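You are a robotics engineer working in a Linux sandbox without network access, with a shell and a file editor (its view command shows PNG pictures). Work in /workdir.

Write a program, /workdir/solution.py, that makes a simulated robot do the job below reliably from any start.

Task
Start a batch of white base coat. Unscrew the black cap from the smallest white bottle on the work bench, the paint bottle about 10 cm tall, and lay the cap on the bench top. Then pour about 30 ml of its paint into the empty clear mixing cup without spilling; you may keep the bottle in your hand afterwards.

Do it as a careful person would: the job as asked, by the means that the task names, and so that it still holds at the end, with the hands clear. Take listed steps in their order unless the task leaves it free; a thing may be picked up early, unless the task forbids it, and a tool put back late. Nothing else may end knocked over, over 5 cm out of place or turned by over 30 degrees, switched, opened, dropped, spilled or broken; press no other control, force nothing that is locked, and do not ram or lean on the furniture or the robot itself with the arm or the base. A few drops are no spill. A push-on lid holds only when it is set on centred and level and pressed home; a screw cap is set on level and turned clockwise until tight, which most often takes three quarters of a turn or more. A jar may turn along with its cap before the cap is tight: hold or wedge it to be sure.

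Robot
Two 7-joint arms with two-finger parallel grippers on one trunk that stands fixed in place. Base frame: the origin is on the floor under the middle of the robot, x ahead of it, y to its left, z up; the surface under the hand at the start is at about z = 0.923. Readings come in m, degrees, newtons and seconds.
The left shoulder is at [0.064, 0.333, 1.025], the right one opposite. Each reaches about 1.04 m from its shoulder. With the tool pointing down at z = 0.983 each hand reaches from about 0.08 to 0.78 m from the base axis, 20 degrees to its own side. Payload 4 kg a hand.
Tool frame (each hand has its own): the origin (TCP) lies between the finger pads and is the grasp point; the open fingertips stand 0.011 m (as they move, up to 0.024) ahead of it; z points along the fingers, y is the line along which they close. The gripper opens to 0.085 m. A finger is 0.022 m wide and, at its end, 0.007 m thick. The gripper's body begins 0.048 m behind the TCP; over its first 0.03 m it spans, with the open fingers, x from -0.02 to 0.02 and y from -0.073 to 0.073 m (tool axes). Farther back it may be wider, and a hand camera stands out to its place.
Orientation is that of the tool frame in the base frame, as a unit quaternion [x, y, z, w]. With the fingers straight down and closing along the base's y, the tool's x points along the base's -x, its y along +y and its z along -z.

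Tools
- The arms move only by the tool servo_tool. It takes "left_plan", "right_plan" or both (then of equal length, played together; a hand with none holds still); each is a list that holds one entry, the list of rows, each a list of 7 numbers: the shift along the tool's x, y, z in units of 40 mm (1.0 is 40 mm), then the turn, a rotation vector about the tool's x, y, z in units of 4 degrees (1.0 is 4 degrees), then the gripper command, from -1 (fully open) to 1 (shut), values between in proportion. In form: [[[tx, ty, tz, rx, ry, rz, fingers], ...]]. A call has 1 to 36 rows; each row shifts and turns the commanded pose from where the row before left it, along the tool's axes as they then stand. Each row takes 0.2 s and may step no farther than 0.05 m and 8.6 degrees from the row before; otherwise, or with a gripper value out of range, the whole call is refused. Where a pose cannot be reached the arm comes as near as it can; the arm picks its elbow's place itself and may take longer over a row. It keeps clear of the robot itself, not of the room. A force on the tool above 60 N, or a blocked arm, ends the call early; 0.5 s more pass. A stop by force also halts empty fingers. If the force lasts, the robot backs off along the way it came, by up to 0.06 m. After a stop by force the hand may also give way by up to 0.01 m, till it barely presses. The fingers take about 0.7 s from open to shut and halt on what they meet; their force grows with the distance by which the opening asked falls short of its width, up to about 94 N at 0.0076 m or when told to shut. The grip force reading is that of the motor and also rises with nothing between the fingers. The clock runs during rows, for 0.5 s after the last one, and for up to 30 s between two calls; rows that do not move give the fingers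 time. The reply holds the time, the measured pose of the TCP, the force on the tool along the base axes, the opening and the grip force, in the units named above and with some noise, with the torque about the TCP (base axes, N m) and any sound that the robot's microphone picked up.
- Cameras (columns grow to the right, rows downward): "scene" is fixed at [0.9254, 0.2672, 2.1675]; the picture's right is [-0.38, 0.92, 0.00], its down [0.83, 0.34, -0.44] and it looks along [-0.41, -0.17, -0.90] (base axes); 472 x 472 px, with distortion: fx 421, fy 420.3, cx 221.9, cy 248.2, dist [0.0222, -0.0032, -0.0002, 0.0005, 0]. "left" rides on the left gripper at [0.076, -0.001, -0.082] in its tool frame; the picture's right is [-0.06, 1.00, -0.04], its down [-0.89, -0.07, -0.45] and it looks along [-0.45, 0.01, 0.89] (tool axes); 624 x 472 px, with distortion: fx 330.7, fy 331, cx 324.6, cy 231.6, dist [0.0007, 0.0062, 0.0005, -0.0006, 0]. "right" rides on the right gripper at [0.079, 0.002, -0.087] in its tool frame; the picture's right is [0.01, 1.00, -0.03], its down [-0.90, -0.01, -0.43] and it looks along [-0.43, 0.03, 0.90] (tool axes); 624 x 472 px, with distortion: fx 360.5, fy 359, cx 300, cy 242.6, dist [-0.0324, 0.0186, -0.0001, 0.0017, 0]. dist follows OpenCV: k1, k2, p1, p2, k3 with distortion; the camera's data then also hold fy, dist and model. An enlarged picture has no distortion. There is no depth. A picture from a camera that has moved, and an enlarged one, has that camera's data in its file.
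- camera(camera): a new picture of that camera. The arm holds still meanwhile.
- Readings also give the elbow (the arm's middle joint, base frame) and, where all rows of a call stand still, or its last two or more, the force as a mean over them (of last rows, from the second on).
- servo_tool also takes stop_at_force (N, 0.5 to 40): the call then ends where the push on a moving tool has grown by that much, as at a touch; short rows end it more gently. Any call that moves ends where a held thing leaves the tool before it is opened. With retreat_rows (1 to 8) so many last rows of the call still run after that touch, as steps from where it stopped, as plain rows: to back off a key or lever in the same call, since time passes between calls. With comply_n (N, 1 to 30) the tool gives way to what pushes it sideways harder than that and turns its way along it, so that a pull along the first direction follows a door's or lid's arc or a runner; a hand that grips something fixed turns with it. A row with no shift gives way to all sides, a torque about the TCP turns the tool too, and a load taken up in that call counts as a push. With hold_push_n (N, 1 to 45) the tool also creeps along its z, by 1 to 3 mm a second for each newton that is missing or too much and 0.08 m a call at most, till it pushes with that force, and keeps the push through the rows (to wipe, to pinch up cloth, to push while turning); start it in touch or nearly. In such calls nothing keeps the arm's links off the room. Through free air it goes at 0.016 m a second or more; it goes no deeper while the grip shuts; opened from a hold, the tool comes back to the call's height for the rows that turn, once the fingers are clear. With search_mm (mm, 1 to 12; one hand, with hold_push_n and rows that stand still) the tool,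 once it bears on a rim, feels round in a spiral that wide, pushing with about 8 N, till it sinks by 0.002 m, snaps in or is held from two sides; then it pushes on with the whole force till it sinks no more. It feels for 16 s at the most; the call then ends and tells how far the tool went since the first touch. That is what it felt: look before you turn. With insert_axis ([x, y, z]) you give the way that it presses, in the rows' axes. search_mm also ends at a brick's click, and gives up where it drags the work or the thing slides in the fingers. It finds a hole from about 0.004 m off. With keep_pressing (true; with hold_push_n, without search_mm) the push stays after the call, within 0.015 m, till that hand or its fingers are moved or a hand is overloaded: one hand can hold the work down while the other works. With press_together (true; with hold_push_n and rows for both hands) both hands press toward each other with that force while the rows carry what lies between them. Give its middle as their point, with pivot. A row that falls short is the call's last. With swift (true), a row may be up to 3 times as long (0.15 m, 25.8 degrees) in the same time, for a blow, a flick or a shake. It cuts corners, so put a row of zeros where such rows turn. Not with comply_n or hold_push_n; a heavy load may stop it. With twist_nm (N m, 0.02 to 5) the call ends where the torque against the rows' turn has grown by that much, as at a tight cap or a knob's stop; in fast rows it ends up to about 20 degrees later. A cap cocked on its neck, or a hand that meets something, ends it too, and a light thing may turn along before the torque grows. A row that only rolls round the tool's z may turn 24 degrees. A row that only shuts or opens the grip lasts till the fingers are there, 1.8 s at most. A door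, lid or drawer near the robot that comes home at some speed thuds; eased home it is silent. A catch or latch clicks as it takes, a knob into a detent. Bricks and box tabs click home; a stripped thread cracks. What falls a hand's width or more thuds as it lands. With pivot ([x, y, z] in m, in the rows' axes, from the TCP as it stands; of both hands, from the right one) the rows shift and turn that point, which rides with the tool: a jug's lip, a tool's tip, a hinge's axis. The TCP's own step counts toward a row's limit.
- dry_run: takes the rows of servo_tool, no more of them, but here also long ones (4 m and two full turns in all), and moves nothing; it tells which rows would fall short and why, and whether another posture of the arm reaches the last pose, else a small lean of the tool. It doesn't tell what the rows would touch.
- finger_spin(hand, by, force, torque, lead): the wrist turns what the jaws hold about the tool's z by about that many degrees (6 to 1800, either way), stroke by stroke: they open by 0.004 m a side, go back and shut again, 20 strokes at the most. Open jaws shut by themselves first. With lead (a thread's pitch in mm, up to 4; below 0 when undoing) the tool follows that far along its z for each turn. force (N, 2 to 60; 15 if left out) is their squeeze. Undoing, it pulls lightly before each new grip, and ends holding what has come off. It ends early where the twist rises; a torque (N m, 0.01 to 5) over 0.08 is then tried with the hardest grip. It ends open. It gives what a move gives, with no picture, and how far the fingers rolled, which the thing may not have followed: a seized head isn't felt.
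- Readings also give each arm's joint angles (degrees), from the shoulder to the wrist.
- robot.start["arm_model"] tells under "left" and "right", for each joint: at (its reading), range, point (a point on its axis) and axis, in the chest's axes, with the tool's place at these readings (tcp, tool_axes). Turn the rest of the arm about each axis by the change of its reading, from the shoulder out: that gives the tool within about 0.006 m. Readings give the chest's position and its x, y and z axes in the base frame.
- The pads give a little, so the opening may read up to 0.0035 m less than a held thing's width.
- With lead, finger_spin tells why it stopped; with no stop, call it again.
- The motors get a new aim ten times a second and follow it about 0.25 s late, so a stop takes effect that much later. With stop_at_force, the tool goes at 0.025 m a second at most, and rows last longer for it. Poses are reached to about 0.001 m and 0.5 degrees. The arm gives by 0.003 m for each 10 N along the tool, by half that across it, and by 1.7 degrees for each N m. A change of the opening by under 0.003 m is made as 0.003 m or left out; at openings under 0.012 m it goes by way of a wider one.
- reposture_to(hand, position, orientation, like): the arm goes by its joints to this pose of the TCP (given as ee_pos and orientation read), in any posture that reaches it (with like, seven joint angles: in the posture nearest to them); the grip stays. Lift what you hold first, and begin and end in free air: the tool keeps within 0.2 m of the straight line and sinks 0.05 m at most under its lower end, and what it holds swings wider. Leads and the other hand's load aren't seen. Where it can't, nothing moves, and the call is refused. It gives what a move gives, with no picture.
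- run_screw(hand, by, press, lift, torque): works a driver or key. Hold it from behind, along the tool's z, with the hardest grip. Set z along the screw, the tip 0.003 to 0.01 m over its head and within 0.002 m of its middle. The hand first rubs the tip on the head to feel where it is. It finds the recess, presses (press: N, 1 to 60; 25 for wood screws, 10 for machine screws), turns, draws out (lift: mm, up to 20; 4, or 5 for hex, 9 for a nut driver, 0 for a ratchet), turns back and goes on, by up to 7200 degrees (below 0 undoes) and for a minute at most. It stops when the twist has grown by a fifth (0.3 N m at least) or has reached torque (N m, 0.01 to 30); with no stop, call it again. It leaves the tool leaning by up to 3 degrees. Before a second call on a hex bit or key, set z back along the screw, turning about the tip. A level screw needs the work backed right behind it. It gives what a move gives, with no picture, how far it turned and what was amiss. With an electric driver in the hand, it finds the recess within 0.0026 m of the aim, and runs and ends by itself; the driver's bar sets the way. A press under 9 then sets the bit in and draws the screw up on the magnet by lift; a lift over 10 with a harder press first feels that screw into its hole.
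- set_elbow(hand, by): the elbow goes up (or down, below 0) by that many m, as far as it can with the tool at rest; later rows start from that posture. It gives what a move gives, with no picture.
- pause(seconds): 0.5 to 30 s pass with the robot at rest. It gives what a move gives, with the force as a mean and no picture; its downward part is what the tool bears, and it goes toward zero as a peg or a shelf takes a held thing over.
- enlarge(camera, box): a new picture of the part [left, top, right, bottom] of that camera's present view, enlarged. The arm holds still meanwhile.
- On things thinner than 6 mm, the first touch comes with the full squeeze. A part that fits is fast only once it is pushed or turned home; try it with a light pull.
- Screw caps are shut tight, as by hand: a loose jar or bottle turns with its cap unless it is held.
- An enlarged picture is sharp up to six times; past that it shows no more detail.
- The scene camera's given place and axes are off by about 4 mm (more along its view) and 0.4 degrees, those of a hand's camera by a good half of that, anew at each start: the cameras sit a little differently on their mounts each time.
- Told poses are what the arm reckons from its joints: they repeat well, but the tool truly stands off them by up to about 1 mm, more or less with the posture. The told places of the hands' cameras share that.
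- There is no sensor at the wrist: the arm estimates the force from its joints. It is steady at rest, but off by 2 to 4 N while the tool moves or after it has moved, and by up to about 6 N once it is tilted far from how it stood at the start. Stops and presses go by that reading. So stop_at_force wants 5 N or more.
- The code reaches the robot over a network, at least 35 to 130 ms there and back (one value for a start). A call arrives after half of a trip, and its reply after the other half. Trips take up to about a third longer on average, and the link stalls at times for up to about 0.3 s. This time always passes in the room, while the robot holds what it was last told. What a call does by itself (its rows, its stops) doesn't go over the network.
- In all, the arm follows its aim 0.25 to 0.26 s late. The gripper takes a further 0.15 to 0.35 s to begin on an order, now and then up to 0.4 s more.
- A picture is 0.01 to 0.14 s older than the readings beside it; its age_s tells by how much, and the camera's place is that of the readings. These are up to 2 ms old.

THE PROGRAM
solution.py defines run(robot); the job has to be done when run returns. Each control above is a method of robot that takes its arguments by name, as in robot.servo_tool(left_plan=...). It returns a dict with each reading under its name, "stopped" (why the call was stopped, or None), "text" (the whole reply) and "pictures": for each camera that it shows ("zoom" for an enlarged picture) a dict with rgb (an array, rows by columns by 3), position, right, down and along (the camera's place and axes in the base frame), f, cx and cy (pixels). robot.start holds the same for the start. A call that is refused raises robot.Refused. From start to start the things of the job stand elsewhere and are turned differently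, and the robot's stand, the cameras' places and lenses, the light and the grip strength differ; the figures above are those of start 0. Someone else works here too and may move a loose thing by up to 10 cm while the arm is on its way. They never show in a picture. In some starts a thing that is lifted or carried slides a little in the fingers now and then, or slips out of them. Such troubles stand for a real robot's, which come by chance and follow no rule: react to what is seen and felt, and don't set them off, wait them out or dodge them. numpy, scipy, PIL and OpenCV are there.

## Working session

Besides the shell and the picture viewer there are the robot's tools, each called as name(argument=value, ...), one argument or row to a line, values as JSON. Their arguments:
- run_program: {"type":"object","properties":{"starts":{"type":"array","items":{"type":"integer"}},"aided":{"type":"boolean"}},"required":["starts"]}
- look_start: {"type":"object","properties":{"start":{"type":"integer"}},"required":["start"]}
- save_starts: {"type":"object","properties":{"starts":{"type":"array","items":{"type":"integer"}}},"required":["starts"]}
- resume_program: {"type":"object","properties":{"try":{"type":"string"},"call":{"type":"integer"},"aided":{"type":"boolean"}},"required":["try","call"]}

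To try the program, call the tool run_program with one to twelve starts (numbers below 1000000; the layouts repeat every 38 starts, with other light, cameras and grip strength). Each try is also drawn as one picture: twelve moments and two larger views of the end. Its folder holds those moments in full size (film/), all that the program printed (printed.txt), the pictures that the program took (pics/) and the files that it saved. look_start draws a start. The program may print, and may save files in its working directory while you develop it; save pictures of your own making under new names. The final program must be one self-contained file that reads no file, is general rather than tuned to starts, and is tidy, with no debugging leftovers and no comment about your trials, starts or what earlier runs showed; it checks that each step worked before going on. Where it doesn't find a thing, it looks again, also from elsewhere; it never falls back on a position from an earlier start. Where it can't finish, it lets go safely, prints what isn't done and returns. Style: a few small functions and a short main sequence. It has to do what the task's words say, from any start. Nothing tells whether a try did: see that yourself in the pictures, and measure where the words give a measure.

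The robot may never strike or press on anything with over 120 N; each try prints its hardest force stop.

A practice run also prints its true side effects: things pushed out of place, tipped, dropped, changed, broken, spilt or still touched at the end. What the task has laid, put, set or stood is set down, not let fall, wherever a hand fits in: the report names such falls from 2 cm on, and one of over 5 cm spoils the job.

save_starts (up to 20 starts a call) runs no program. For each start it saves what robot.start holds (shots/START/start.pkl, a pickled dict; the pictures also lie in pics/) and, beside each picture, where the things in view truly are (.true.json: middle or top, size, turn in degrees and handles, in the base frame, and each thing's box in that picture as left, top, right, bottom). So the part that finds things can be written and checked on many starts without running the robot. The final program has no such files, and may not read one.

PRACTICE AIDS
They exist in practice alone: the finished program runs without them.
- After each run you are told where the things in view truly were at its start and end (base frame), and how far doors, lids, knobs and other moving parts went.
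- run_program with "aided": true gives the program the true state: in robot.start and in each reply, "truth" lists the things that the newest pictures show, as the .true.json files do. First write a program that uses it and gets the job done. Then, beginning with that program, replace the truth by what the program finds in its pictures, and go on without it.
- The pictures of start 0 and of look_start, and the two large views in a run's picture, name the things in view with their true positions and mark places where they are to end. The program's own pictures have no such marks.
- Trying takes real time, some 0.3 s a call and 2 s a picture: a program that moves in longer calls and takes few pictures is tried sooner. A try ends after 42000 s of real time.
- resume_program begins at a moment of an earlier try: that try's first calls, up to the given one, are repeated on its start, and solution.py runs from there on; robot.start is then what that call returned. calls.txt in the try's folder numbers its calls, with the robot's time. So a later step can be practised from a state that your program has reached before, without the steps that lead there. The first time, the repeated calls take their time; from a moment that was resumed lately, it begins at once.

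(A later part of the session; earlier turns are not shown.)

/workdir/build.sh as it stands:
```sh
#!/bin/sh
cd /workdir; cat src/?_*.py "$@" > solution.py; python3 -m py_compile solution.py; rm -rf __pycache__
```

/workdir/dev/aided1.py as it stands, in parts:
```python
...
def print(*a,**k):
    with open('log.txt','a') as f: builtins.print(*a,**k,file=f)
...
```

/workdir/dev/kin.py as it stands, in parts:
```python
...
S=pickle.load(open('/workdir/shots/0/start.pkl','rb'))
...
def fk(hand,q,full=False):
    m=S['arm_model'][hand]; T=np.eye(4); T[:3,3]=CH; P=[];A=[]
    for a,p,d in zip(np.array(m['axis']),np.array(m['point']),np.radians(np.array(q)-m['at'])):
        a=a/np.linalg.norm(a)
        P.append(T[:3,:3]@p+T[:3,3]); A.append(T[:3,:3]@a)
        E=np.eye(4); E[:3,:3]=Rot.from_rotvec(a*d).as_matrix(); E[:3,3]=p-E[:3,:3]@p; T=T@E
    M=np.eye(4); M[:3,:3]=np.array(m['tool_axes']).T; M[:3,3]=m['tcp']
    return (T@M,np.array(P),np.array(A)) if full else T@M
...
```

run_program(
  starts=[26,27,28,29,30,31,32,33,34,35,36,37],
)

```text
start 26: the program ran to its end; ended at 255 s after 134 calls; force stops 0; side effects: none; picture: runs/029_start26/film.png
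truly, at the start (base frame, m): white paint bottle middle [0.438, 0.141, 0.967], turned 139.0 degrees; work bench top top [0.604, -0.129, 0.919], turned 94.0 degrees; mixing cup middle [0.831, -0.138, 0.96], turned -25.0 degrees; bottle cap middle [0.438, 0.141, 1.01], turned 139.0 degrees; bottle cap middle [0.637, -0.137, 1.077], turned 136.0 degrees; cotton swab middle [0.357, -0.267, 0.92], turned 146.0 degrees; nitrile glove middle [0.394, 0.257, 0.93]; gloss clear bottle middle [0.637, -0.137, 1.001], turned 136.0 degrees; bottle cap middle [0.639, -0.347, 1.114], turned 39.0 degrees; masking film roll middle [0.338, 0.41, 0.927], turned 162.0 degrees; bottle cap middle [0.581, -0.401, 1.01], turned 115.0 degrees; reducer bottle middle [0.639, -0.347, 1.02], turned 39.0 degrees; nitrile glove middle [0.587, 0.287, 0.929]; candy paint bottle middle [0.581, -0.401, 0.967], turned 115.0 degrees; paper slip middle [0.63, 0.133, 0.922], its own corners [[0.658, 0.124, 0.921], [0.622, 0.161, 0.921], [0.602, 0.142, 0.921], [0.638, 0.104, 0.921]], 100% lying open; cup lid middle [0.63, 0.133, 0.922], turned 94.0 degrees
truly, at the end (base frame, m): white paint bottle middle [0.837, -0.131, 1.254], turned 169.0 degrees; work bench top top [0.604, -0.129, 0.919], turned 94.0 degrees; mixing cup middle [0.831, -0.138, 0.96], turned -25.0 degrees; bottle cap middle [0.639, -0.347, 1.114], turned 39.0 degrees; reducer bottle middle [0.639, -0.347, 1.02], turned 39.0 degrees; bottle cap middle [0.637, -0.137, 1.077], turned 136.0 degrees; bottle cap middle [0.581, -0.401, 1.01], turned 115.0 degrees; gloss clear bottle middle [0.637, -0.137, 1.001], turned 136.0 degrees; candy paint bottle middle [0.581, -0.401, 0.967], turned 115.0 degrees; sanding pad middle [0.688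, -0.463, 0.92], turned 93.0 degrees; paper towel middle [0.418, -0.515, 0.934], its own corners [[0.524, -0.558, 0.924], [0.471, -0.425, 0.922], [0.311, -0.481, 0.919], [0.369, -0.574, 0.919]], 74% lying open; bottle cap middle [0.382, 0.055, 0.927], turned -28.0 degrees; right glasses arm middle [0.422, -0.605, 0.925], turned to 0.0 degrees (shut 84.0, open 0.0); paper slip middle [0.63, 0.133, 0.922], its own corners [[0.658, 0.124, 0.921], [0.622, 0.161, 0.921], [0.602, 0.142, 0.921], [0.638, 0.104, 0.921]], 100% lying open; cup lid middle [0.63, 0.133, 0.922], turned 94.0 degrees
truly, parts that move: right glasses arm turns from 84 (shut) to 0 (open) degrees: 0 at the start, 0 to 0 on the way, 0 at the end
Done: the cap lies on the bench and the cup holds 31 ml.

start 27: the program ran to its end; ended at 273 s after 142 calls; force stops 0; side effects: none; picture: runs/029_start27/film.png
truly, at the start (base frame, m): white paint bottle middle [0.686, -0.18, 0.978], turned -157.0 degrees; work bench top top [0.576, 0.067, 0.93], turned -95.0 degrees; mixing cup middle [0.346, -0.121, 0.971], turned 54.0 degrees; bottle cap middle [0.549, 0.094, 1.089], turned -92.0 degrees; gloss clear bottle middle [0.549, 0.094, 1.013], turned -92.0 degrees; bottle cap middle [0.575, 0.303, 1.126], turned -102.0 degrees; paper slip middle [0.511, -0.188, 0.933], its own corners [[0.484, -0.175, 0.932], [0.514, -0.217, 0.932], [0.537, -0.201, 0.932], [0.507, -0.158, 0.932]], 100% lying open; cup lid middle [0.511, -0.188, 0.933], turned -95.0 degrees; nitrile glove middle [0.53, -0.347, 0.941]; reducer bottle middle [0.575, 0.303, 1.031], turned -102.0 degrees; bottle cap middle [0.686, -0.18, 1.022], turned -157.0 degrees
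truly, at the end (base frame, m): white paint bottle middle [0.349, -0.111, 1.262], turned -115.0 degrees; work bench top top [0.576, 0.067, 0.93], turned -95.0 degrees; mixing cup middle [0.346, -0.121, 0.971], turned 54.0 degrees; nitrile glove middle [0.53, -0.347, 0.941]; paper slip middle [0.511, -0.188, 0.933], its own corners [[0.484, -0.175, 0.932], [0.514, -0.217, 0.932], [0.537, -0.201, 0.932], [0.507, -0.158, 0.932]], 100% lying open; cup lid middle [0.511, -0.188, 0.933], turned -95.0 degrees; bottle cap middle [0.399, -0.019, 0.938], turned 79.0 degrees; bottle cap middle [0.549, 0.094, 1.089], turned -92.0 degrees; plastic bag middle [0.252, -0.675, 0.964]; tracing pad middle [0.48, -0.633, 0.966], turned -90.0 degrees; wrapped panel pack middle [0.481, -0.615, 0.946], turned -89.0 degrees; gloss clear bottle middle [0.549, 0.094, 1.013], turned -92.0 degrees; sketch pad middle [0.488, -0.633, 0.976], turned -89.0 degrees; stir stick middle [0.576, -0.645, 0.984], turned -99.0 degrees; nitrile glove middle [0.726, -0.346, 0.941]
Done: the cap lies on the bench and the cup holds 31 ml.

start 28: the program ran to its end; ended at 255 s after 130 calls; force stops 0; side effects: none; picture: runs/029_start28/film.png
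truly, at the start (base frame, m): white paint bottle middle [0.702, -0.217, 0.976], turned -22.0 degrees; work bench top top [0.553, 0.087, 0.928], turned -89.0 degrees; mixing cup middle [0.297, 0.125, 0.969], turned -75.0 degrees; bottle cap middle [0.512, 0.098, 1.087], turned -37.0 degrees; gloss clear bottle middle [0.512, 0.098, 1.011], turned -37.0 degrees; bottle cap middle [0.511, 0.326, 1.124], turned -43.0 degrees; reducer bottle middle [0.511, 0.326, 1.029], turned -43.0 degrees; paper slip middle [0.516, -0.174, 0.931], its own corners [[0.488, -0.164, 0.93], [0.522, -0.203, 0.93], [0.543, -0.184, 0.93], [0.509, -0.145, 0.93]], 100% lying open; cup lid middle [0.516, -0.174, 0.931], turned -89.0 degrees; nitrile glove middle [0.552, -0.33, 0.938]; bottle cap middle [0.59, 0.377, 1.02], turned -111.0 degrees; bottle cap middle [0.702, -0.217, 1.02], turned -22.0 degrees; candy paint bottle middle [0.59, 0.377, 0.976], turned -111.0 degrees
truly, at the end (base frame, m): white paint bottle middle [0.297, 0.136, 1.257], turned 26.0 degrees; work bench top top [0.553, 0.087, 0.928], turned -89.0 degrees; mixing cup middle [0.297, 0.125, 0.969], turned -75.0 degrees; bottle cap middle [0.359, -0.1, 0.936], turned 167.0 degrees; paper slip middle [0.516, -0.174, 0.931], its own corners [[0.488, -0.164, 0.93], [0.522, -0.203, 0.93], [0.543, -0.184, 0.93], [0.509, -0.145, 0.93]], 100% lying open; cup lid middle [0.516, -0.174, 0.931], turned -89.0 degrees; gloss clear bottle middle [0.512, 0.098, 1.011], turned -37.0 degrees; bottle cap middle [0.512, 0.098, 1.087], turned -37.0 degrees; bottle cap middle [0.511, 0.326, 1.124], turned -43.0 degrees; nitrile glove middle [0.552, -0.33, 0.938]; reducer bottle middle [0.511, 0.326, 1.029], turned -43.0 degrees;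 bottle cap middle [0.59, 0.377, 1.02], turned -111.0 degrees
Done: the cap lies on the bench and the cup holds 30 ml.

start 29: the program ran to its end; ended at 239 s after 91 calls; force stops 0; side effects: none; picture: runs/029_start29/film.png
truly, at the start (base frame, m): white paint bottle middle [0.565, 0.054, 0.966], turned 91.0 degrees; work bench top top [0.765, -0.195, 0.917], turned 93.0 degrees; mixing cup middle [0.597, -0.061, 0.958], turned 23.0 degrees; bottle cap middle [0.565, 0.054, 1.009], turned 91.0 degrees; nitrile glove middle [0.558, 0.193, 0.929]; masking film roll middle [0.503, 0.346, 0.925], turned 161.0 degrees; cotton swab middle [0.56, -0.389, 0.919], turned 166.0 degrees
truly, at the end (base frame, m): white paint bottle middle [0.641, 0.081, 0.966], turned 37.0 degrees; work bench top top [0.765, -0.195, 0.917], turned 93.0 degrees; mixing cup middle [0.597, -0.061, 0.958], turned 23.0 degrees; nitrile glove middle [0.558, 0.193, 0.929]; bottle cap middle [0.481, 0.081, 0.926], turned -20.0 degrees; paper slip middle [0.793, 0.066, 0.92], its own corners [[0.821, 0.057, 0.919], [0.786, 0.095, 0.919], [0.765, 0.076, 0.919], [0.801, 0.038, 0.919]], 100% lying open; cup lid middle [0.793, 0.066, 0.92], turned 93.0 degrees; nitrile glove middle [0.752, 0.221, 0.928]; bottle cap middle [0.814, -0.207, 1.076], turned 73.0 degrees; masking film roll middle [0.503, 0.346, 0.925], turned 161.0 degrees; gloss clear bottle middle [0.814, -0.207, 1.0], turned 73.0 degrees; cotton swab middle [0.56, -0.389, 0.919], turned 166.0 degrees; stir stick middle [0.665, 0.501, 0.972], turned 90.0 degrees
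Not done: pour the paint; the left hand did not arrive (stopped in row 4 (left hand): the arm was blocked (upper arm on something outside); the commanded pose is now the measured one).

start 30: the program ran to its end; ended at 270 s after 133 calls; force stops 0; side effects: none; picture: runs/029_start30/film.png
truly, at the start (base frame, m): white paint bottle middle [0.639, 0.003, 0.966], turned -120.0 degrees; work bench top top [0.541, 0.088, 0.917], turned -91.0 degrees; mixing cup middle [0.293, -0.056, 0.958], turned -18.0 degrees; bottle cap middle [0.503, 0.116, 1.076], turned -148.0 degrees; bottle cap middle [0.517, 0.322, 1.113], turned -98.0 degrees; gloss clear bottle middle [0.503, 0.116, 1.0], turned -148.0 degrees; reducer bottle middle [0.517, 0.322, 1.019], turned -98.0 degrees; paper slip middle [0.495, -0.171, 0.92], its own corners [[0.468, -0.16, 0.919], [0.501, -0.2, 0.919], [0.523, -0.182, 0.919], [0.49, -0.142, 0.919]], 100% lying open; cup lid middle [0.495, -0.171, 0.92], turned -91.0 degrees; bottle cap middle [0.589, 0.357, 1.009], turned -52.0 degrees; bottle cap middle [0.639, 0.003, 1.009], turned -120.0 degrees; nitrile glove middle [0.527, -0.328, 0.928]; candy paint bottle middle [0.589, 0.357, 0.966], turned -52.0 degrees
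truly, at the end (base frame, m): white paint bottle middle [0.284, -0.064, 1.25], turned -133.0 degrees; work bench top top [0.541, 0.088, 0.917], turned -91.0 degrees; mixing cup middle [0.293, -0.056, 0.958], turned -18.0 degrees; gloss clear bottle middle [0.503, 0.116, 1.0], turned -148.0 degrees; bottle cap middle [0.42, 0.0, 0.926], turned -164.0 degrees; bottle cap middle [0.503, 0.116, 1.076], turned -148.0 degrees; reducer bottle middle [0.517, 0.322, 1.019], turned -98.0 degrees; bottle cap middle [0.517, 0.322, 1.113], turned -98.0 degrees; bottle cap middle [0.589, 0.357, 1.009], turned -52.0 degrees; candy paint bottle middle [0.589, 0.357, 0.966], turned -52.0 degrees; paper slip middle [0.495, -0.171, 0.92], its own corners [[0.468, -0.16, 0.919], [0.501, -0.2, 0.919], [0.523, -0.182, 0.919], [0.49, -0.142, 0.919]], 100% lying open; cup lid middle [0.495, -0.171, 0.92], turned -91.0 degrees; cotton swab middle [0.685, 0.207, 0.919], turned -72.0 degrees; sanding pad middle [0.548, 0.472, 0.919], turned -35.0 degrees
Done: the cap lies on the bench and the cup holds 29 ml.

start 31: the program ran to its end; ended at 251 s after 127 calls; force stops 0; side effects: none; picture: runs/029_start31/film.png
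truly, at the start (base frame, m): white paint bottle middle [0.385, -0.031, 0.976], turned -12.0 degrees; work bench top top [0.6, 0.08, 0.927], turned -90.0 degrees; mixing cup middle [0.4, -0.128, 0.969], turned 121.0 degrees; bottle cap middle [0.565, 0.088, 1.086], turned -64.0 degrees; bottle cap middle [0.385, -0.031, 1.019], turned -12.0 degrees; gloss clear bottle middle [0.565, 0.088, 1.01], turned -64.0 degrees; bottle cap middle [0.577, 0.305, 1.123], turned -99.0 degrees; reducer bottle middle [0.577, 0.305, 1.029], turned -99.0 degrees; paper slip middle [0.555, -0.179, 0.93], its own corners [[0.527, -0.168, 0.93], [0.56, -0.208, 0.93], [0.582, -0.19, 0.93], [0.549, -0.15, 0.93]], 100% lying open; cup lid middle [0.555, -0.179, 0.931], turned -90.0 degrees; nitrile glove middle [0.586, -0.336, 0.938]; bottle cap middle [0.651, 0.347, 1.019], turned -110.0 degrees; candy paint bottle middle [0.651, 0.347, 0.976], turned -110.0 degrees
truly, at the end (base frame, m): white paint bottle middle [0.402, -0.119, 1.261], turned -55.0 degrees; work bench top top [0.6, 0.08, 0.927], turned -90.0 degrees; mixing cup middle [0.4, -0.128, 0.969], turned 121.0 degrees; nitrile glove middle [0.586, -0.336, 0.938]; paper slip middle [0.555, -0.179, 0.93], its own corners [[0.527, -0.168, 0.93], [0.56, -0.208, 0.93], [0.582, -0.19, 0.93], [0.549, -0.15, 0.93]], 100% lying open; cup lid middle [0.555, -0.179, 0.931], turned -90.0 degrees; bottle cap middle [0.565, 0.088, 1.086], turned -64.0 degrees; bottle cap middle [0.398, 0.062, 0.936], turned 140.0 degrees; gloss clear bottle middle [0.565, 0.088, 1.01], turned -64.0 degrees; tracing pad middle [0.56, -0.609, 0.962], turned -82.0 degrees; plastic bag middle [0.334, -0.684, 0.961]; sketch pad middle [0.567, -0.62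, 0.973], turned -84.0 degrees; wrapped panel pack middle [0.558, -0.608, 0.943], turned -84.0 degrees; stir stick middle [0.65, -0.623, 0.981], turned -94.0 degrees
Done: the cap lies on the bench and the cup holds 29 ml.

start 32: the program ran to its end; ended at 257 s after 130 calls; force stops 0; side effects: none; picture: runs/029_start32/film.png
truly, at the start (base frame, m): white paint bottle middle [0.635, -0.044, 0.966], turned -149.0 degrees; work bench top top [0.547, 0.135, 0.917], turned -90.0 degrees; mixing cup middle [0.425, -0.022, 0.958], turned 22.0 degrees; bottle cap middle [0.518, 0.148, 1.076], turned -117.0 degrees; gloss clear bottle middle [0.518, 0.148, 1.0], turned -117.0 degrees; bottle cap middle [0.51, 0.364, 1.113], turned -139.0 degrees; paper slip middle [0.504, -0.124, 0.92], its own corners [[0.476, -0.113, 0.919], [0.51, -0.153, 0.919], [0.531, -0.135, 0.919], [0.498, -0.095, 0.919]], 100% lying open; cup lid middle [0.504, -0.124, 0.92], turned -90.0 degrees; reducer bottle middle [0.51, 0.364, 1.019], turned -139.0 degrees; nitrile glove middle [0.536, -0.281, 0.928]; bottle cap middle [0.635, -0.044, 1.009], turned -149.0 degrees; bottle cap middle [0.586, 0.408, 1.009], turned -139.0 degrees
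truly, at the end (base frame, m): white paint bottle middle [0.427, -0.015, 1.253], turned -101.0 degrees; work bench top top [0.547, 0.135, 0.917], turned -90.0 degrees; mixing cup middle [0.425, -0.022, 0.958], turned 22.0 degrees; paper slip middle [0.504, -0.124, 0.92], its own corners [[0.476, -0.113, 0.919], [0.51, -0.153, 0.919], [0.531, -0.135, 0.919], [0.498, -0.095, 0.919]], 100% lying open; cup lid middle [0.504, -0.124, 0.92], turned -90.0 degrees; nitrile glove middle [0.536, -0.281, 0.928]; bottle cap middle [0.518, 0.148, 1.076], turned -117.0 degrees; gloss clear bottle middle [0.518, 0.148, 1.0], turned -117.0 degrees; bottle cap middle [0.318, 0.079, 0.926], turned 81.0 degrees; nitrile glove middle [0.731, -0.264, 0.929]; tracing pad middle [0.511, -0.559, 0.954], turned -83.0 degrees; wrapped panel pack middle [0.509, -0.553, 0.934], turned -84.0 degrees; sketch pad middle [0.518, -0.569, 0.965], turned -84.0 degrees; bottle cap middle [0.51, 0.364, 1.113], turned -139.0 degrees; stir stick middle [0.605, -0.572, 0.974], turned -94.0 degrees; plastic bag middle [0.286, -0.63, 0.951]
Done: the cap lies on the bench and the cup holds 30 ml.

start 33: the program ran to its end; ended at 252 s after 124 calls; force stops 0; side effects: none; picture: runs/029_start33/film.png
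truly, at the start (base frame, m): white paint bottle middle [0.792, -0.135, 0.964], turned 22.0 degrees; work bench top top [0.554, 0.12, 0.916], turned -91.0 degrees; mixing cup middle [0.673, 0.092, 0.957], turned -58.0 degrees; bottle cap middle [0.515, 0.136, 1.075], turned -103.0 degrees; gloss clear bottle middle [0.515, 0.136, 0.999], turned -103.0 degrees; bottle cap middle [0.543, 0.348, 1.112], turned -121.0 degrees; paper slip middle [0.505, -0.139, 0.919], its own corners [[0.478, -0.127, 0.918], [0.511, -0.168, 0.918], [0.532, -0.15, 0.918], [0.5, -0.11, 0.918]], 100% lying open; cup lid middle [0.505, -0.139, 0.919], turned -91.0 degrees; reducer bottle middle [0.543, 0.348, 1.017], turned -121.0 degrees; nitrile glove middle [0.535, -0.296, 0.927]; bottle cap middle [0.606, 0.391, 1.008], turned -84.0 degrees; candy paint bottle middle [0.606, 0.391, 0.964], turned -84.0 degrees
truly, at the end (base frame, m): white paint bottle middle [0.677, 0.1, 1.249], turned 61.0 degrees; work bench top top [0.554, 0.12, 0.916], turned -91.0 degrees; mixing cup middle [0.673, 0.092, 0.957], turned -58.0 degrees; paper slip middle [0.505, -0.139, 0.919], its own corners [[0.478, -0.127, 0.918], [0.511, -0.168, 0.918], [0.532, -0.15, 0.918], [0.5, -0.11, 0.918]], 100% lying open; cup lid middle [0.505, -0.139, 0.919], turned -91.0 degrees; bottle cap middle [0.515, 0.136, 1.075], turned -103.0 degrees; nitrile glove middle [0.73, -0.283, 0.927]; nitrile glove middle [0.535, -0.296, 0.927]; gloss clear bottle middle [0.515, 0.136, 0.999], turned -103.0 degrees; bottle cap middle [0.543, 0.348, 1.112], turned -121.0 degrees; bottle cap middle [0.32, -0.08, 0.924], turned -152.0 degrees; cotton swab middle [0.715, 0.193, 0.918], turned 17.0 degrees; reducer bottle middle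 [0.543, 0.348, 1.017], turned -121.0 degrees; masking film roll middle [0.772, -0.44, 0.925], turned -23.0 degrees; candy paint bottle middle [0.606, 0.391, 0.964], turned -84.0 degrees
Done: the cap lies on the bench and the cup holds 29 ml.

start 34: the program ran to its end; ended at 257 s after 136 calls; force stops 0; side effects: none; picture: runs/029_start34/film.png
truly, at the start (base frame, m): white paint bottle middle [0.588, -0.023, 0.965], turned -61.0 degrees; work bench top top [0.76, 0.165, 0.917], turned -96.0 degrees; mixing cup middle [0.746, 0.017, 0.958], turned 15.0 degrees; bottle cap middle [0.588, -0.023, 1.009], turned -61.0 degrees; bottle cap middle [0.724, 0.2, 1.076], turned -149.0 degrees; gloss clear bottle middle [0.724, 0.2, 1.0], turned -149.0 degrees
truly, at the end (base frame, m): white paint bottle middle [0.745, 0.026, 1.252], turned -8.0 degrees; work bench top top [0.76, 0.165, 0.917], turned -96.0 degrees; mixing cup middle [0.746, 0.017, 0.958], turned 15.0 degrees; paper slip middle [0.69, -0.088, 0.92], its own corners [[0.663, -0.074, 0.919], [0.692, -0.117, 0.919], [0.716, -0.102, 0.919], [0.687, -0.059, 0.919]], 100% lying open; nitrile glove middle [0.706, -0.247, 0.927]; cup lid middle [0.69, -0.088, 0.92], turned -96.0 degrees; bottle cap middle [0.724, 0.2, 1.076], turned -149.0 degrees; nitrile glove middle [0.901, -0.251, 0.928]; bottle cap middle [0.458, -0.02, 0.925], turned 162.0 degrees; gloss clear bottle middle [0.724, 0.2, 1.0], turned -149.0 degrees; tracing pad middle [0.653, -0.515, 0.954], turned -87.0 degrees; sketch pad middle [0.659, -0.527, 0.965], turned -89.0 degrees; masking film roll middle [0.93, -0.411, 0.926], turned -28.0 degrees; wrapped panel pack middle [0.65, -0.515, 0.934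], turned -90.0 degrees; bottle cap middle [0.764, 0.391, 1.113], turned -124.0 degrees; stir stick middle [0.744, -0.538, 0.974], turned -99.0 degrees
Done: the cap lies on the bench and the cup holds 30 ml.

start 35: the program ran to its end; ended at 244 s after 124 calls; force stops 0; side effects: none; picture: runs/029_start35/film.png
truly, at the start (base frame, m): white paint bottle middle [0.679, -0.065, 0.961], turned 9.0 degrees; work bench top top [0.583, 0.187, 0.913], turned -89.0 degrees; mixing cup middle [0.308, 0.069, 0.954], turned 59.0 degrees; bottle cap middle [0.543, 0.205, 1.072], turned -48.0 degrees; gloss clear bottle middle [0.543, 0.205, 0.996], turned -48.0 degrees; bottle cap middle [0.556, 0.413, 1.109], turned -97.0 degrees; paper slip middle [0.542, -0.073, 0.916], its own corners [[0.515, -0.062, 0.915], [0.548, -0.101, 0.915], [0.57, -0.083, 0.915], [0.536, -0.044, 0.915]], 100% lying open; cup lid middle [0.542, -0.072, 0.916], turned -89.0 degrees; nitrile glove middle [0.576, -0.229, 0.923]; bottle cap middle [0.679, -0.065, 1.005], turned 9.0 degrees; reducer bottle middle [0.556, 0.413, 1.014], turned -97.0 degrees
truly, at the end (base frame, m): white paint bottle middle [0.303, 0.078, 1.247], turned 43.0 degrees; work bench top top [0.583, 0.187, 0.913], turned -89.0 degrees; mixing cup middle [0.308, 0.069, 0.954], turned 59.0 degrees; bottle cap middle [0.401, 0.001, 0.921], turned -163.0 degrees; paper slip middle [0.542, -0.073, 0.916], its own corners [[0.515, -0.062, 0.915], [0.548, -0.101, 0.915], [0.57, -0.083, 0.915], [0.536, -0.044, 0.915]], 100% lying open; cup lid middle [0.542, -0.072, 0.916], turned -89.0 degrees; nitrile glove middle [0.576, -0.229, 0.923]; bottle cap middle [0.543, 0.205, 1.072], turned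 -48.0 degrees; gloss clear bottle middle [0.543, 0.205, 0.996], turned -48.0 degrees; bottle cap middle [0.556, 0.413, 1.109], turned -97.0 degrees; tracing pad middle [0.555, -0.503, 0.948], turned -81.0 degrees; nitrile glove middle [0.771, -0.21, 0.924]
Done: the cap lies on the bench and the cup holds 30 ml.

start 36: the program ran to its end; ended at 252 s after 133 calls; force stops 0; side effects: none; picture: runs/029_start36/film.png
truly, at the start (base frame, m): white paint bottle middle [0.771, -0.103, 0.959], turned 130.0 degrees; work bench top top [0.552, 0.135, 0.911], turned -92.0 degrees; mixing cup middle [0.3, -0.078, 0.952], turned 78.0 degrees; bottle cap middle [0.503, 0.158, 1.07], turned -88.0 degrees; gloss clear bottle middle [0.503, 0.158, 0.994], turned -88.0 degrees; bottle cap middle [0.519, 0.36, 1.107], turned -34.0 degrees; paper slip middle [0.499, -0.123, 0.914], its own corners [[0.472, -0.111, 0.913], [0.504, -0.152, 0.913], [0.526, -0.135, 0.913], [0.494, -0.094, 0.913]], 100% lying open; cup lid middle [0.499, -0.123, 0.914], turned -92.0 degrees; nitrile glove middle [0.526, -0.281, 0.922]; reducer bottle middle [0.519, 0.36, 1.012], turned -34.0 degrees
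truly, at the end (base frame, m): white paint bottle middle [0.298, -0.068, 1.245], turned 150.0 degrees; work bench top top [0.552, 0.135, 0.911], turned -92.0 degrees; mixing cup middle [0.3, -0.078, 0.952], turned 78.0 degrees; nitrile glove middle [0.526, -0.281, 0.922]; bottle cap middle [0.42, -0.06, 0.919], turned -43.0 degrees; paper slip middle [0.499, -0.123, 0.914], its own corners [[0.472, -0.111, 0.913], [0.504, -0.152, 0.913], [0.526, -0.135, 0.913], [0.494, -0.094, 0.913]], 100% lying open; cup lid middle [0.499, -0.123, 0.914], turned -92.0 degrees; bottle cap middle [0.503, 0.158, 1.07], turned -88.0 degrees; tracing pad middle [0.492, -0.552, 0.945], turned -83.0 degrees; plastic bag middle [0.264, -0.622, 0.945]; sketch pad middle [0.499, -0.563, 0.956], turned -85.0 degrees; wrapped panel pack middle [0.49, -0.552, 0.927], turned -86.0 degrees; gloss clear bottle middle [0.503, 0.158, 0.994], turned -88.0 degrees; stir stick middle [0.586, -0.568, 0.965], turned -95.0 degrees; nitrile glove middle [0.721, -0.271, 0.922]
Done: the cap lies on the bench and the cup holds 29 ml.

start 37: the program ran to its end; ended at 269 s after 130 calls; force stops 0; side effects: none; picture: runs/029_start37/film.png
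truly, at the start (base frame, m): white paint bottle middle [0.538, 0.204, 0.968], turned 108.0 degrees; work bench top top [0.615, -0.034, 0.92], turned 94.0 degrees; mixing cup middle [0.579, -0.187, 0.961], turned -38.0 degrees; bottle cap middle [0.538, 0.204, 1.012], turned 108.0 degrees; nitrile glove middle [0.401, 0.351, 0.931]; bottle cap middle [0.653, -0.059, 1.079], turned 88.0 degrees; cotton swab middle [0.412, -0.207, 0.922], turned -145.0 degrees; gloss clear bottle middle [0.653, -0.059, 1.003], turned 88.0 degrees; bottle cap middle [0.657, -0.247, 1.116], turned 61.0 degrees; masking film roll middle [0.343, 0.503, 0.928], turned 162.0 degrees; nitrile glove middle [0.594, 0.382, 0.931]; bottle cap middle [0.58, -0.324, 1.012], turned 53.0 degrees; reducer bottle middle [0.657, -0.247, 1.021], turned 61.0 degrees; paper slip middle [0.638, 0.228, 0.923], its own corners [[0.666, 0.22, 0.922], [0.63, 0.257, 0.922], [0.61, 0.237, 0.922], [0.646, 0.2, 0.922]], 100% lying open; cup lid middle [0.638, 0.228, 0.923], turned 94.0 degrees; candy paint bottle middle [0.58, -0.324, 0.968], turned 53.0 degrees
truly, at the end (base frame, m): white paint bottle middle [0.573, -0.193, 1.253], turned 26.0 degrees; mixing cup middle [0.579, -0.187, 0.961], turned -38.0 degrees; gloss clear bottle middle [0.653, -0.059, 1.003], turned 88.0 degrees; bottle cap middle [0.653, -0.059, 1.079], turned 88.0 degrees; bottle cap middle [0.657, -0.247, 1.116], turned 61.0 degrees; bottle cap middle [0.42, 0.12, 0.928], turned 48.0 degrees; reducer bottle middle [0.657, -0.247, 1.021], turned 61.0 degrees; paper slip middle [0.638, 0.228, 0.923], its own corners [[0.666, 0.22, 0.922], [0.63, 0.257, 0.922], [0.61, 0.237, 0.922], [0.646, 0.2, 0.922]], 100% lying open; cup lid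 middle [0.638, 0.228, 0.923], turned 94.0 degrees; bottle cap middle [0.58, -0.324, 1.012], turned 53.0 degrees; cotton swab middle [0.412, -0.207, 0.922], turned -145.0 degrees; candy paint bottle middle [0.58, -0.324, 0.968], turned 53.0 degrees; sanding pad middle [0.692, -0.363, 0.922], turned 98.0 degrees; nitrile glove middle [0.594, 0.382, 0.931]; nitrile glove middle [0.401, 0.351, 0.931]; paper towel middle [0.43, -0.417, 0.936], its own corners [[0.534, -0.461, 0.926], [0.485, -0.328, 0.923], [0.323, -0.377, 0.92], [0.384, -0.503, 0.931]], 77% lying open
truly, parts that move: right glasses arm turns from 84 (shut) to 0 (open) degrees: 0 at the start, 0 to 0 on the way, 0 at the end
Done: the cap lies on the bench and the cup holds 30 ml.
```

View /workdir/runs/029_start29/film.png

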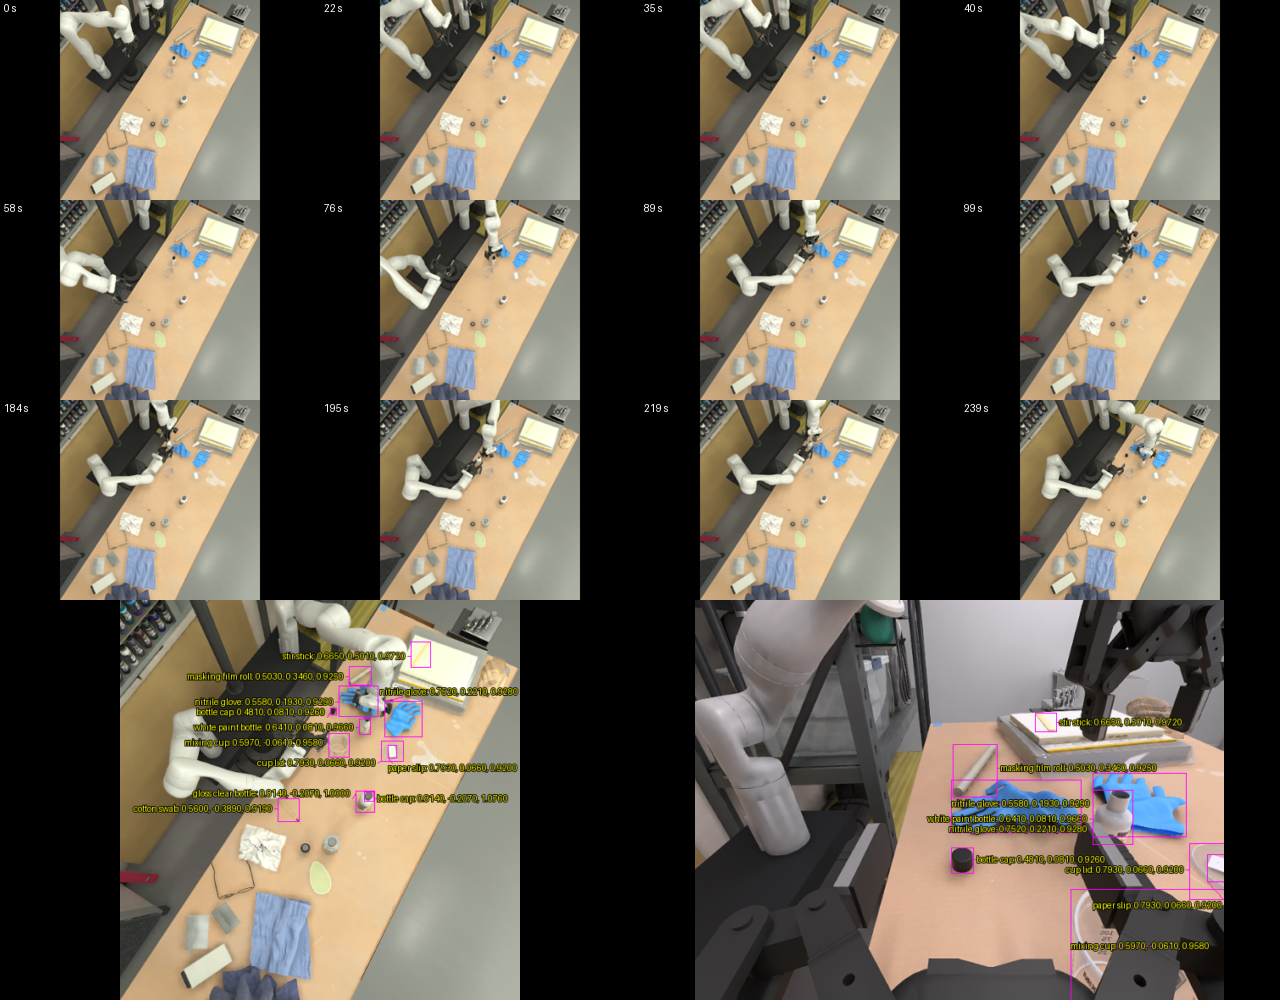

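```bash
cd /workdir && cp solution.py dev/final_029.py; sed -n '52,80p' runs/029_start29/calls.txt | cut -c1-200; ls runs/029_start29/film
```

```text
52 94.2 s camera
53 96.6 s servo_tool
54 97.9 s servo_tool
55 99.1 s servo_tool
56 100.7 s servo_tool
57 173.6 s finger_spin
58 174.6 s servo_tool
59 176.2 s servo_tool
60 181.1 s servo_tool
61 183.9 s servo_tool
62 185.1 s servo_tool
63 187.7 s servo_tool
64 187.7 s dry_run
65 190.1 s servo_tool
66 193.1 s servo_tool
67 194.6 s servo_tool
68 195.8 s servo_tool
69 195.9 s camera
70 199.6 s servo_tool
71 202.4 s servo_tool
72 202.7 s dry_run
73 202.8 s dry_run
74 204.9 s servo_tool
75 206.6 s servo_tool
76 207.6 s servo_tool
77 208.8 s servo_tool
78 211.9 s servo_tool
79 217.4 s servo_tool
80 219.0 s servo_tool
00_0s.png
01_22s.png
02_35s.png
03_40s.png
04_58s.png
05_76s.png
06_89s.png
07_99s.png
08_184s.png
09_195s.png
10_219s.png
11_239s.png
```

```bash
cd /workdir && cat > solution.py <<'EOF'
import pickle
def run(robot):
    s=robot.start
    for k in ('left_ee_pos','left_orientation','left_joint angles','left_elbow','left_wrist_force','right_ee_pos','right_elbow','stopped'): print(k,s.get(k))
    robot.camera(camera='scene'); robot.camera(camera='right')
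EOF
cat dev/kin.py | head -40 | cut -c1-200; cat dev/joints.py | cut -c1-220
```

```text
import numpy as np, pickle
from scipy.spatial.transform import Rotation as Rot
S=pickle.load(open('/workdir/shots/0/start.pkl','rb'))
CH=np.array(S['chest position'])
def fk(hand,q,full=False):
    m=S['arm_model'][hand]; T=np.eye(4); T[:3,3]=CH; P=[];A=[]
    for a,p,d in zip(np.array(m['axis']),np.array(m['point']),np.radians(np.array(q)-m['at'])):
        a=a/np.linalg.norm(a)
        P.append(T[:3,:3]@p+T[:3,3]); A.append(T[:3,:3]@a)
        E=np.eye(4); E[:3,:3]=Rot.from_rotvec(a*d).as_matrix(); E[:3,3]=p-E[:3,:3]@p; T=T@E
    M=np.eye(4); M[:3,:3]=np.array(m['tool_axes']).T; M[:3,3]=m['tcp']
    return (T@M,np.array(P),np.array(A)) if full else T@M
def ik(hand,G,q,it=200):
    q=np.array(q,float); rg=np.array(S['arm_model'][hand]['range'])
    for i in range(it):
        T,P,A=fk(hand,q,True)
        e=np.r_[G[:3,3]-T[:3,3],0.3*Rot.from_matrix(G[:3,:3]@T[:3,:3].T).as_rotvec()]
        if np.linalg.norm(e)<2e-4: break
        J=np.r_[np.cross(A,T[:3,3]-P).T,0.3*A.T]
        dq=J.T@np.linalg.solve(J@J.T+1e-4*np.eye(6),e); dq*=min(1,0.2/np.abs(dq).max())
        q=np.clip(q+np.degrees(dq),rg[:,0],rg[:,1])
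    return q,np.linalg.norm(e),P[3]
def frame(p,z,x):
    z=np.array(z,float);z/=np.linalg.norm(z);y=np.cross(z,x);y/=np.linalg.norm(y)
    T=np.eye(4);T[:3,:3]=np.c_[np.cross(y,z),y,z];T[:3,3]=p;return T
if __name__=='__main__':
    np.set_printoptions(precision=2,suppress=True,linewidth=150)
    rng=np.random.default_rng(0)
    for h in ('left','right'): print(h,fk(h,[0]*7,True)[1:],fk(h,[0]*7))
    for hand,s in (('left',1),('right',-1)):
      for az in (90,70,50):
        G=frame([0.38,0,1.10],[np.cos(np.radians(az)),-s*np.sin(np.radians(az)),0],[0,0,1])
        sol=[]
        for k in range(40):
            rg=np.array(S['arm_model'][hand]['range'])
            q,e,el=ik(hand,G,rng.uniform(rg[:,0],rg[:,1]))
            if e<1e-3: sol.append((-el[2],q,el))
        sol.sort(key=lambda t:t[0]); print(hand,az,len(sol))
        for t in sol[:4]: print('  ',t[1].round(),t[2])
import pickle,numpy as np,glob,re,sys
np.set_printoptions(precision=3,suppress=True,linewidth=170)
for d in sorted(glob.glob('/workdir/runs/'+sys.argv[1]+'*')):
    J={'left':[],'right':[]}
    for l in open(d+'/log.txt'):
        r=re.search(r'(?:servo_tool|set_elbow) (left|right) \[.*gap \S+ \[([^\]]*)\]',l)
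        if r: J[r.group(1)].append([int(x) for x in r.group(2).split()])
    if len(J['left'])<20: continue
    A=np.array(J['left']+J['right']); print(d.split('/')[-1],A.min(0),A.max(0))
```

resume_program(
  try="029_start29",
  call=74,
)

```text
start 29: the program ran to its end; ended at 205 s after 2 calls; force stops 0; side effects: none; picture: runs/030_start29/film.png
truly, at the start (base frame, m): white paint bottle middle [0.565, 0.054, 0.966], turned 91.0 degrees; work bench top top [0.765, -0.195, 0.917], turned 93.0 degrees; mixing cup middle [0.597, -0.061, 0.958], turned 23.0 degrees; bottle cap middle [0.565, 0.054, 1.009], turned 91.0 degrees; nitrile glove middle [0.558, 0.193, 0.929]; masking film roll middle [0.503, 0.346, 0.925], turned 161.0 degrees; cotton swab middle [0.56, -0.389, 0.919], turned 166.0 degrees
truly, at the end (base frame, m): white paint bottle middle [0.5, -0.071, 1.247], turned 69.0 degrees; work bench top top [0.765, -0.195, 0.917], turned 93.0 degrees; mixing cup middle [0.597, -0.061, 0.958], turned 23.0 degrees; masking film roll middle [0.503, 0.346, 0.925], turned 161.0 degrees; nitrile glove middle [0.558, 0.193, 0.929]; bottle cap middle [0.481, 0.081, 0.926], turned -20.0 degrees; stir stick middle [0.665, 0.501, 0.972], turned 90.0 degrees; bottle cap middle [0.814, -0.207, 1.076], turned 73.0 degrees; nitrile glove middle [0.752, 0.221, 0.928]; gloss clear bottle middle [0.814, -0.207, 1.0], turned 73.0 degrees; sketch pad middle [0.753, 0.504, 0.963], turned 100.0 degrees; tracing pad middle [0.76, 0.494, 0.952], turned 102.0 degrees; paper slip middle [0.793, 0.066, 0.92], its own corners [[0.821, 0.057, 0.919], [0.786, 0.095, 0.919], [0.765, 0.076, 0.919], [0.801, 0.038, 0.919]], 100% lying open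; cotton swab middle [0.56, -0.389, 0.919], turned 166.0 degrees; cup lid middle [0.793, 0.066, 0.92], turned 93.0 degrees; wrapped panel pack middle [0.763, 0.494, 0.933], turned 99.0 degrees
left_ee_pos [0.488, 0.2941, 1.2165]
left_orientation [0.952, -0.085, 0.292, 0.025]
left_joint angles [103.9, -33.9, 51.9, 93.2, 48.2, 80.0, -37.0]
left_elbow [0.123, 0.5521, 1.3771]
left_wrist_force [-0.3, -1.8, 1.5]
right_ee_pos [0.5007, -0.0709, 1.2231]
right_elbow [0.243, -0.498, 1.365]
stopped stopped in row 4 (left hand): the arm was blocked (upper arm on something outside); the commanded pose is now the measured one
```

```bash
cd /workdir && ./build.sh && md5sum solution.py && ls runs/030_start29/pics && python3 - <<'EOF'
import cv2,glob,numpy as np
a=cv2.imread(sorted(glob.glob('runs/030_start29/pics/*scene.png'))[-1]); b=cv2.imread(sorted(glob.glob('runs/030_start29/pics/*right.png'))[-1])
cv2.imwrite('dev/z4.png',cv2.resize(np.hstack([a,b]),None,fx=1.3,fy=1.3,interpolation=cv2.INTER_CUBIC))
EOF
```

```text
fcf5715696abda7e38d8dcbcf2048fae  solution.py
092_scene.json
092_scene.png
093_right.json
093_right.png
```

View /workdir/dev/z4.png

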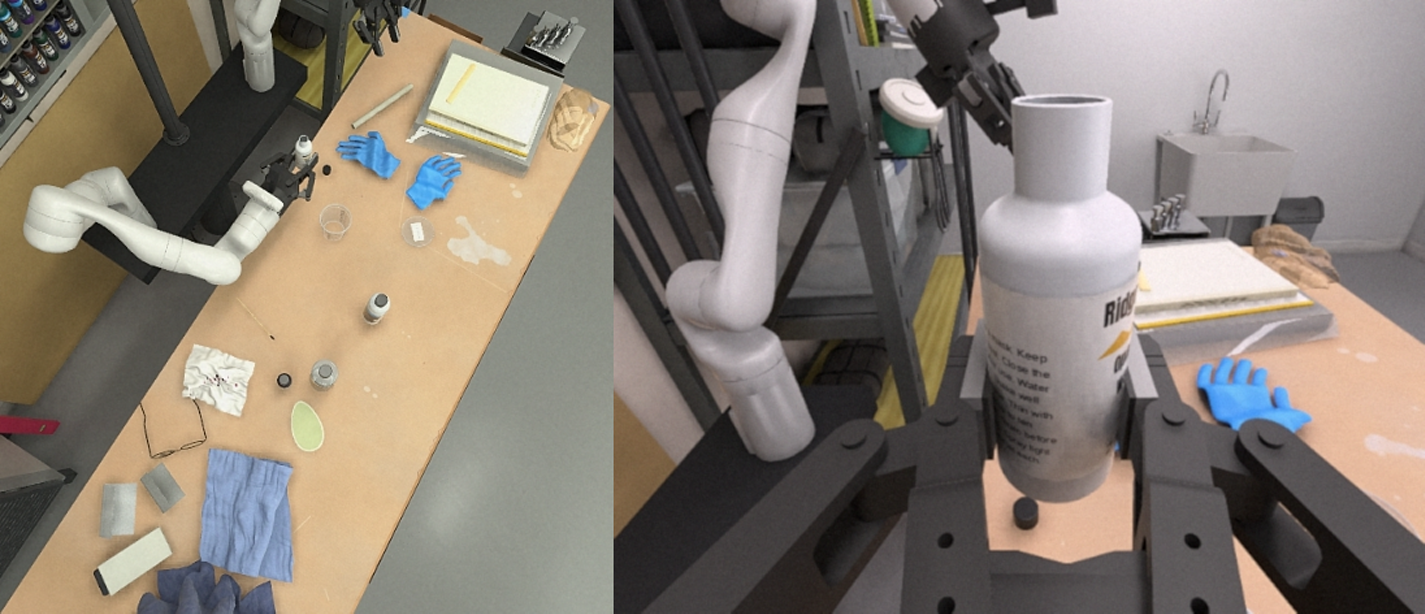

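```bash
cd /workdir/dev && cat > elbows.py <<'EOF'
from kin import *
import glob,re,sys
np.set_printoptions(precision=2,suppress=True,linewidth=170)
for pat in sys.argv[1:]:
  for d in sorted(glob.glob('/workdir/runs/'+pat+'*'),key=lambda s:int(s.split('start')[1])):
    ph='look'; M={}
    for l in open(d+'/log.txt'):
        m=re.search(r'choose ways_to_(\w+)|(hand_over|unscrew|fit_cup|cup) ',l)
        if m and 'truth' not in l: ph={'cup':'ready','take':'take','hand_over':'spin','unscrew':'lay','set_down':'lay','pour':'go','watch':'go','fit_cup':'pour'}[m.group(1) or m.group(2)]
        r=re.search(r'(?:servo_tool|set_elbow|reposture_to|finger_spin) (left|right) \[.*gap \S+ \[([^\]]*)\]',l)
        if r:
            T,P,A=fk(r.group(1),[int(x) for x in r.group(2).split()],True)
            M[ph]=np.maximum(M.get(ph,0),np.abs([P[3][1],P[5][1]]))
    print(d.split('/')[-1].ljust(14),' '.join('%s %.0f/%.0f'%(k,*100*v) for k,v in M.items()))
EOF
python3 elbows.py 027 028; python3 - <<'EOF'
from kin import *
np.set_printoptions(precision=3,suppress=True,linewidth=170)
print(fk('left',[103.9, -33.9, 51.9, 93.2, 48.2, 80.0, -37.0],True)[1])
print(S['arm_model']['left']['range'])
EOF
```

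```text
027_start20    look 52/54 ready 54/57 take 53/35 spin 47/25 lay 55/40 go 37/35 pour 35/36
027_start21    look 51/54 ready 54/57 take 56/41 spin 52/31 lay 58/46 go 38/55 pour 35/24
027_start22    look 51/54 ready 54/57 take 51/31 spin 44/21 lay 54/36 go 38/46 pour 38/47
027_start23    look 51/54 ready 54/57 take 58/45 spin 55/35 lay 60/50 go 48/43 pour 42/45
027_start24    look 51/53 ready 54/56 take 53/35 spin 47/25 lay 55/40 go 48/41 pour 38/42
027_start25    look 51/54 ready 54/57 take 52/33 spin 46/23 lay 55/38 go 43/43 pour 43/44
028_start1027  look 51/54 ready 54/57 take 56/39 spin 50/29 lay 58/44 go 36/49 pour 35/22
028_start1029  look 51/54 ready 54/57 take 59/47 spin 56/37 lay 60/52 go 61/63 pour 24/10
028_start1031  look 51/54 ready 54/57 take 54/37 spin 48/27 lay 57/42 go 49/42 pour 41/43
028_start1033  look 51/54 ready 54/57 take 55/37 spin 49/27 lay 57/42 go 48/42 pour 41/41
028_start1035  look 51/53 ready 54/57 take 55/39 spin 50/29 lay 57/44 go 40/46 pour 39/34
028_start1037  look 51/54 ready 54/57 take 58/43 spin 53/33 lay 59/48 go 47/41 pour 40/41
028_start1039  look 51/53 ready 54/61 take 51/32 spin 46/23 lay 54/38 go 43/37 pour 47/61
028_start1041  look 51/54 ready 54/57 take 54/35 spin 48/25 lay 56/40 go 50/67 pour 32/16
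028_start1043  look 51/53 ready 53/56 take 54/37 spin 48/27 lay 57/42 go 43/50 pour 38/30
028_start1045  look 51/54 ready 53/56 take 57/42 spin 53/33 lay 59/48 go 47/53 pour 42/24
028_start1047  look 51/53 ready 54/57 take 57/42 spin 53/33 lay 59/48 go 38/55 pour 37/24
028_start1050  look 51/54 ready 54/57 take 52/33 spin 45/23 lay 55/38 go 48/41 pour 38/41
[[0.06  0.33  0.896]
 [0.065 0.329 1.025]
 [0.1   0.441 1.199]
 [0.123 0.552 1.377]
 [0.25  0.4   1.442]
 [0.317 0.324 1.473]
 [0.409 0.308 1.334]]
[[-175.0, 175.0], [-126.0, 126.0], [-175.0, 175.0], [2.0, 145.0], [-175.0, 175.0], [-117.0, 117.0], [-175.0, 175.0]]
```

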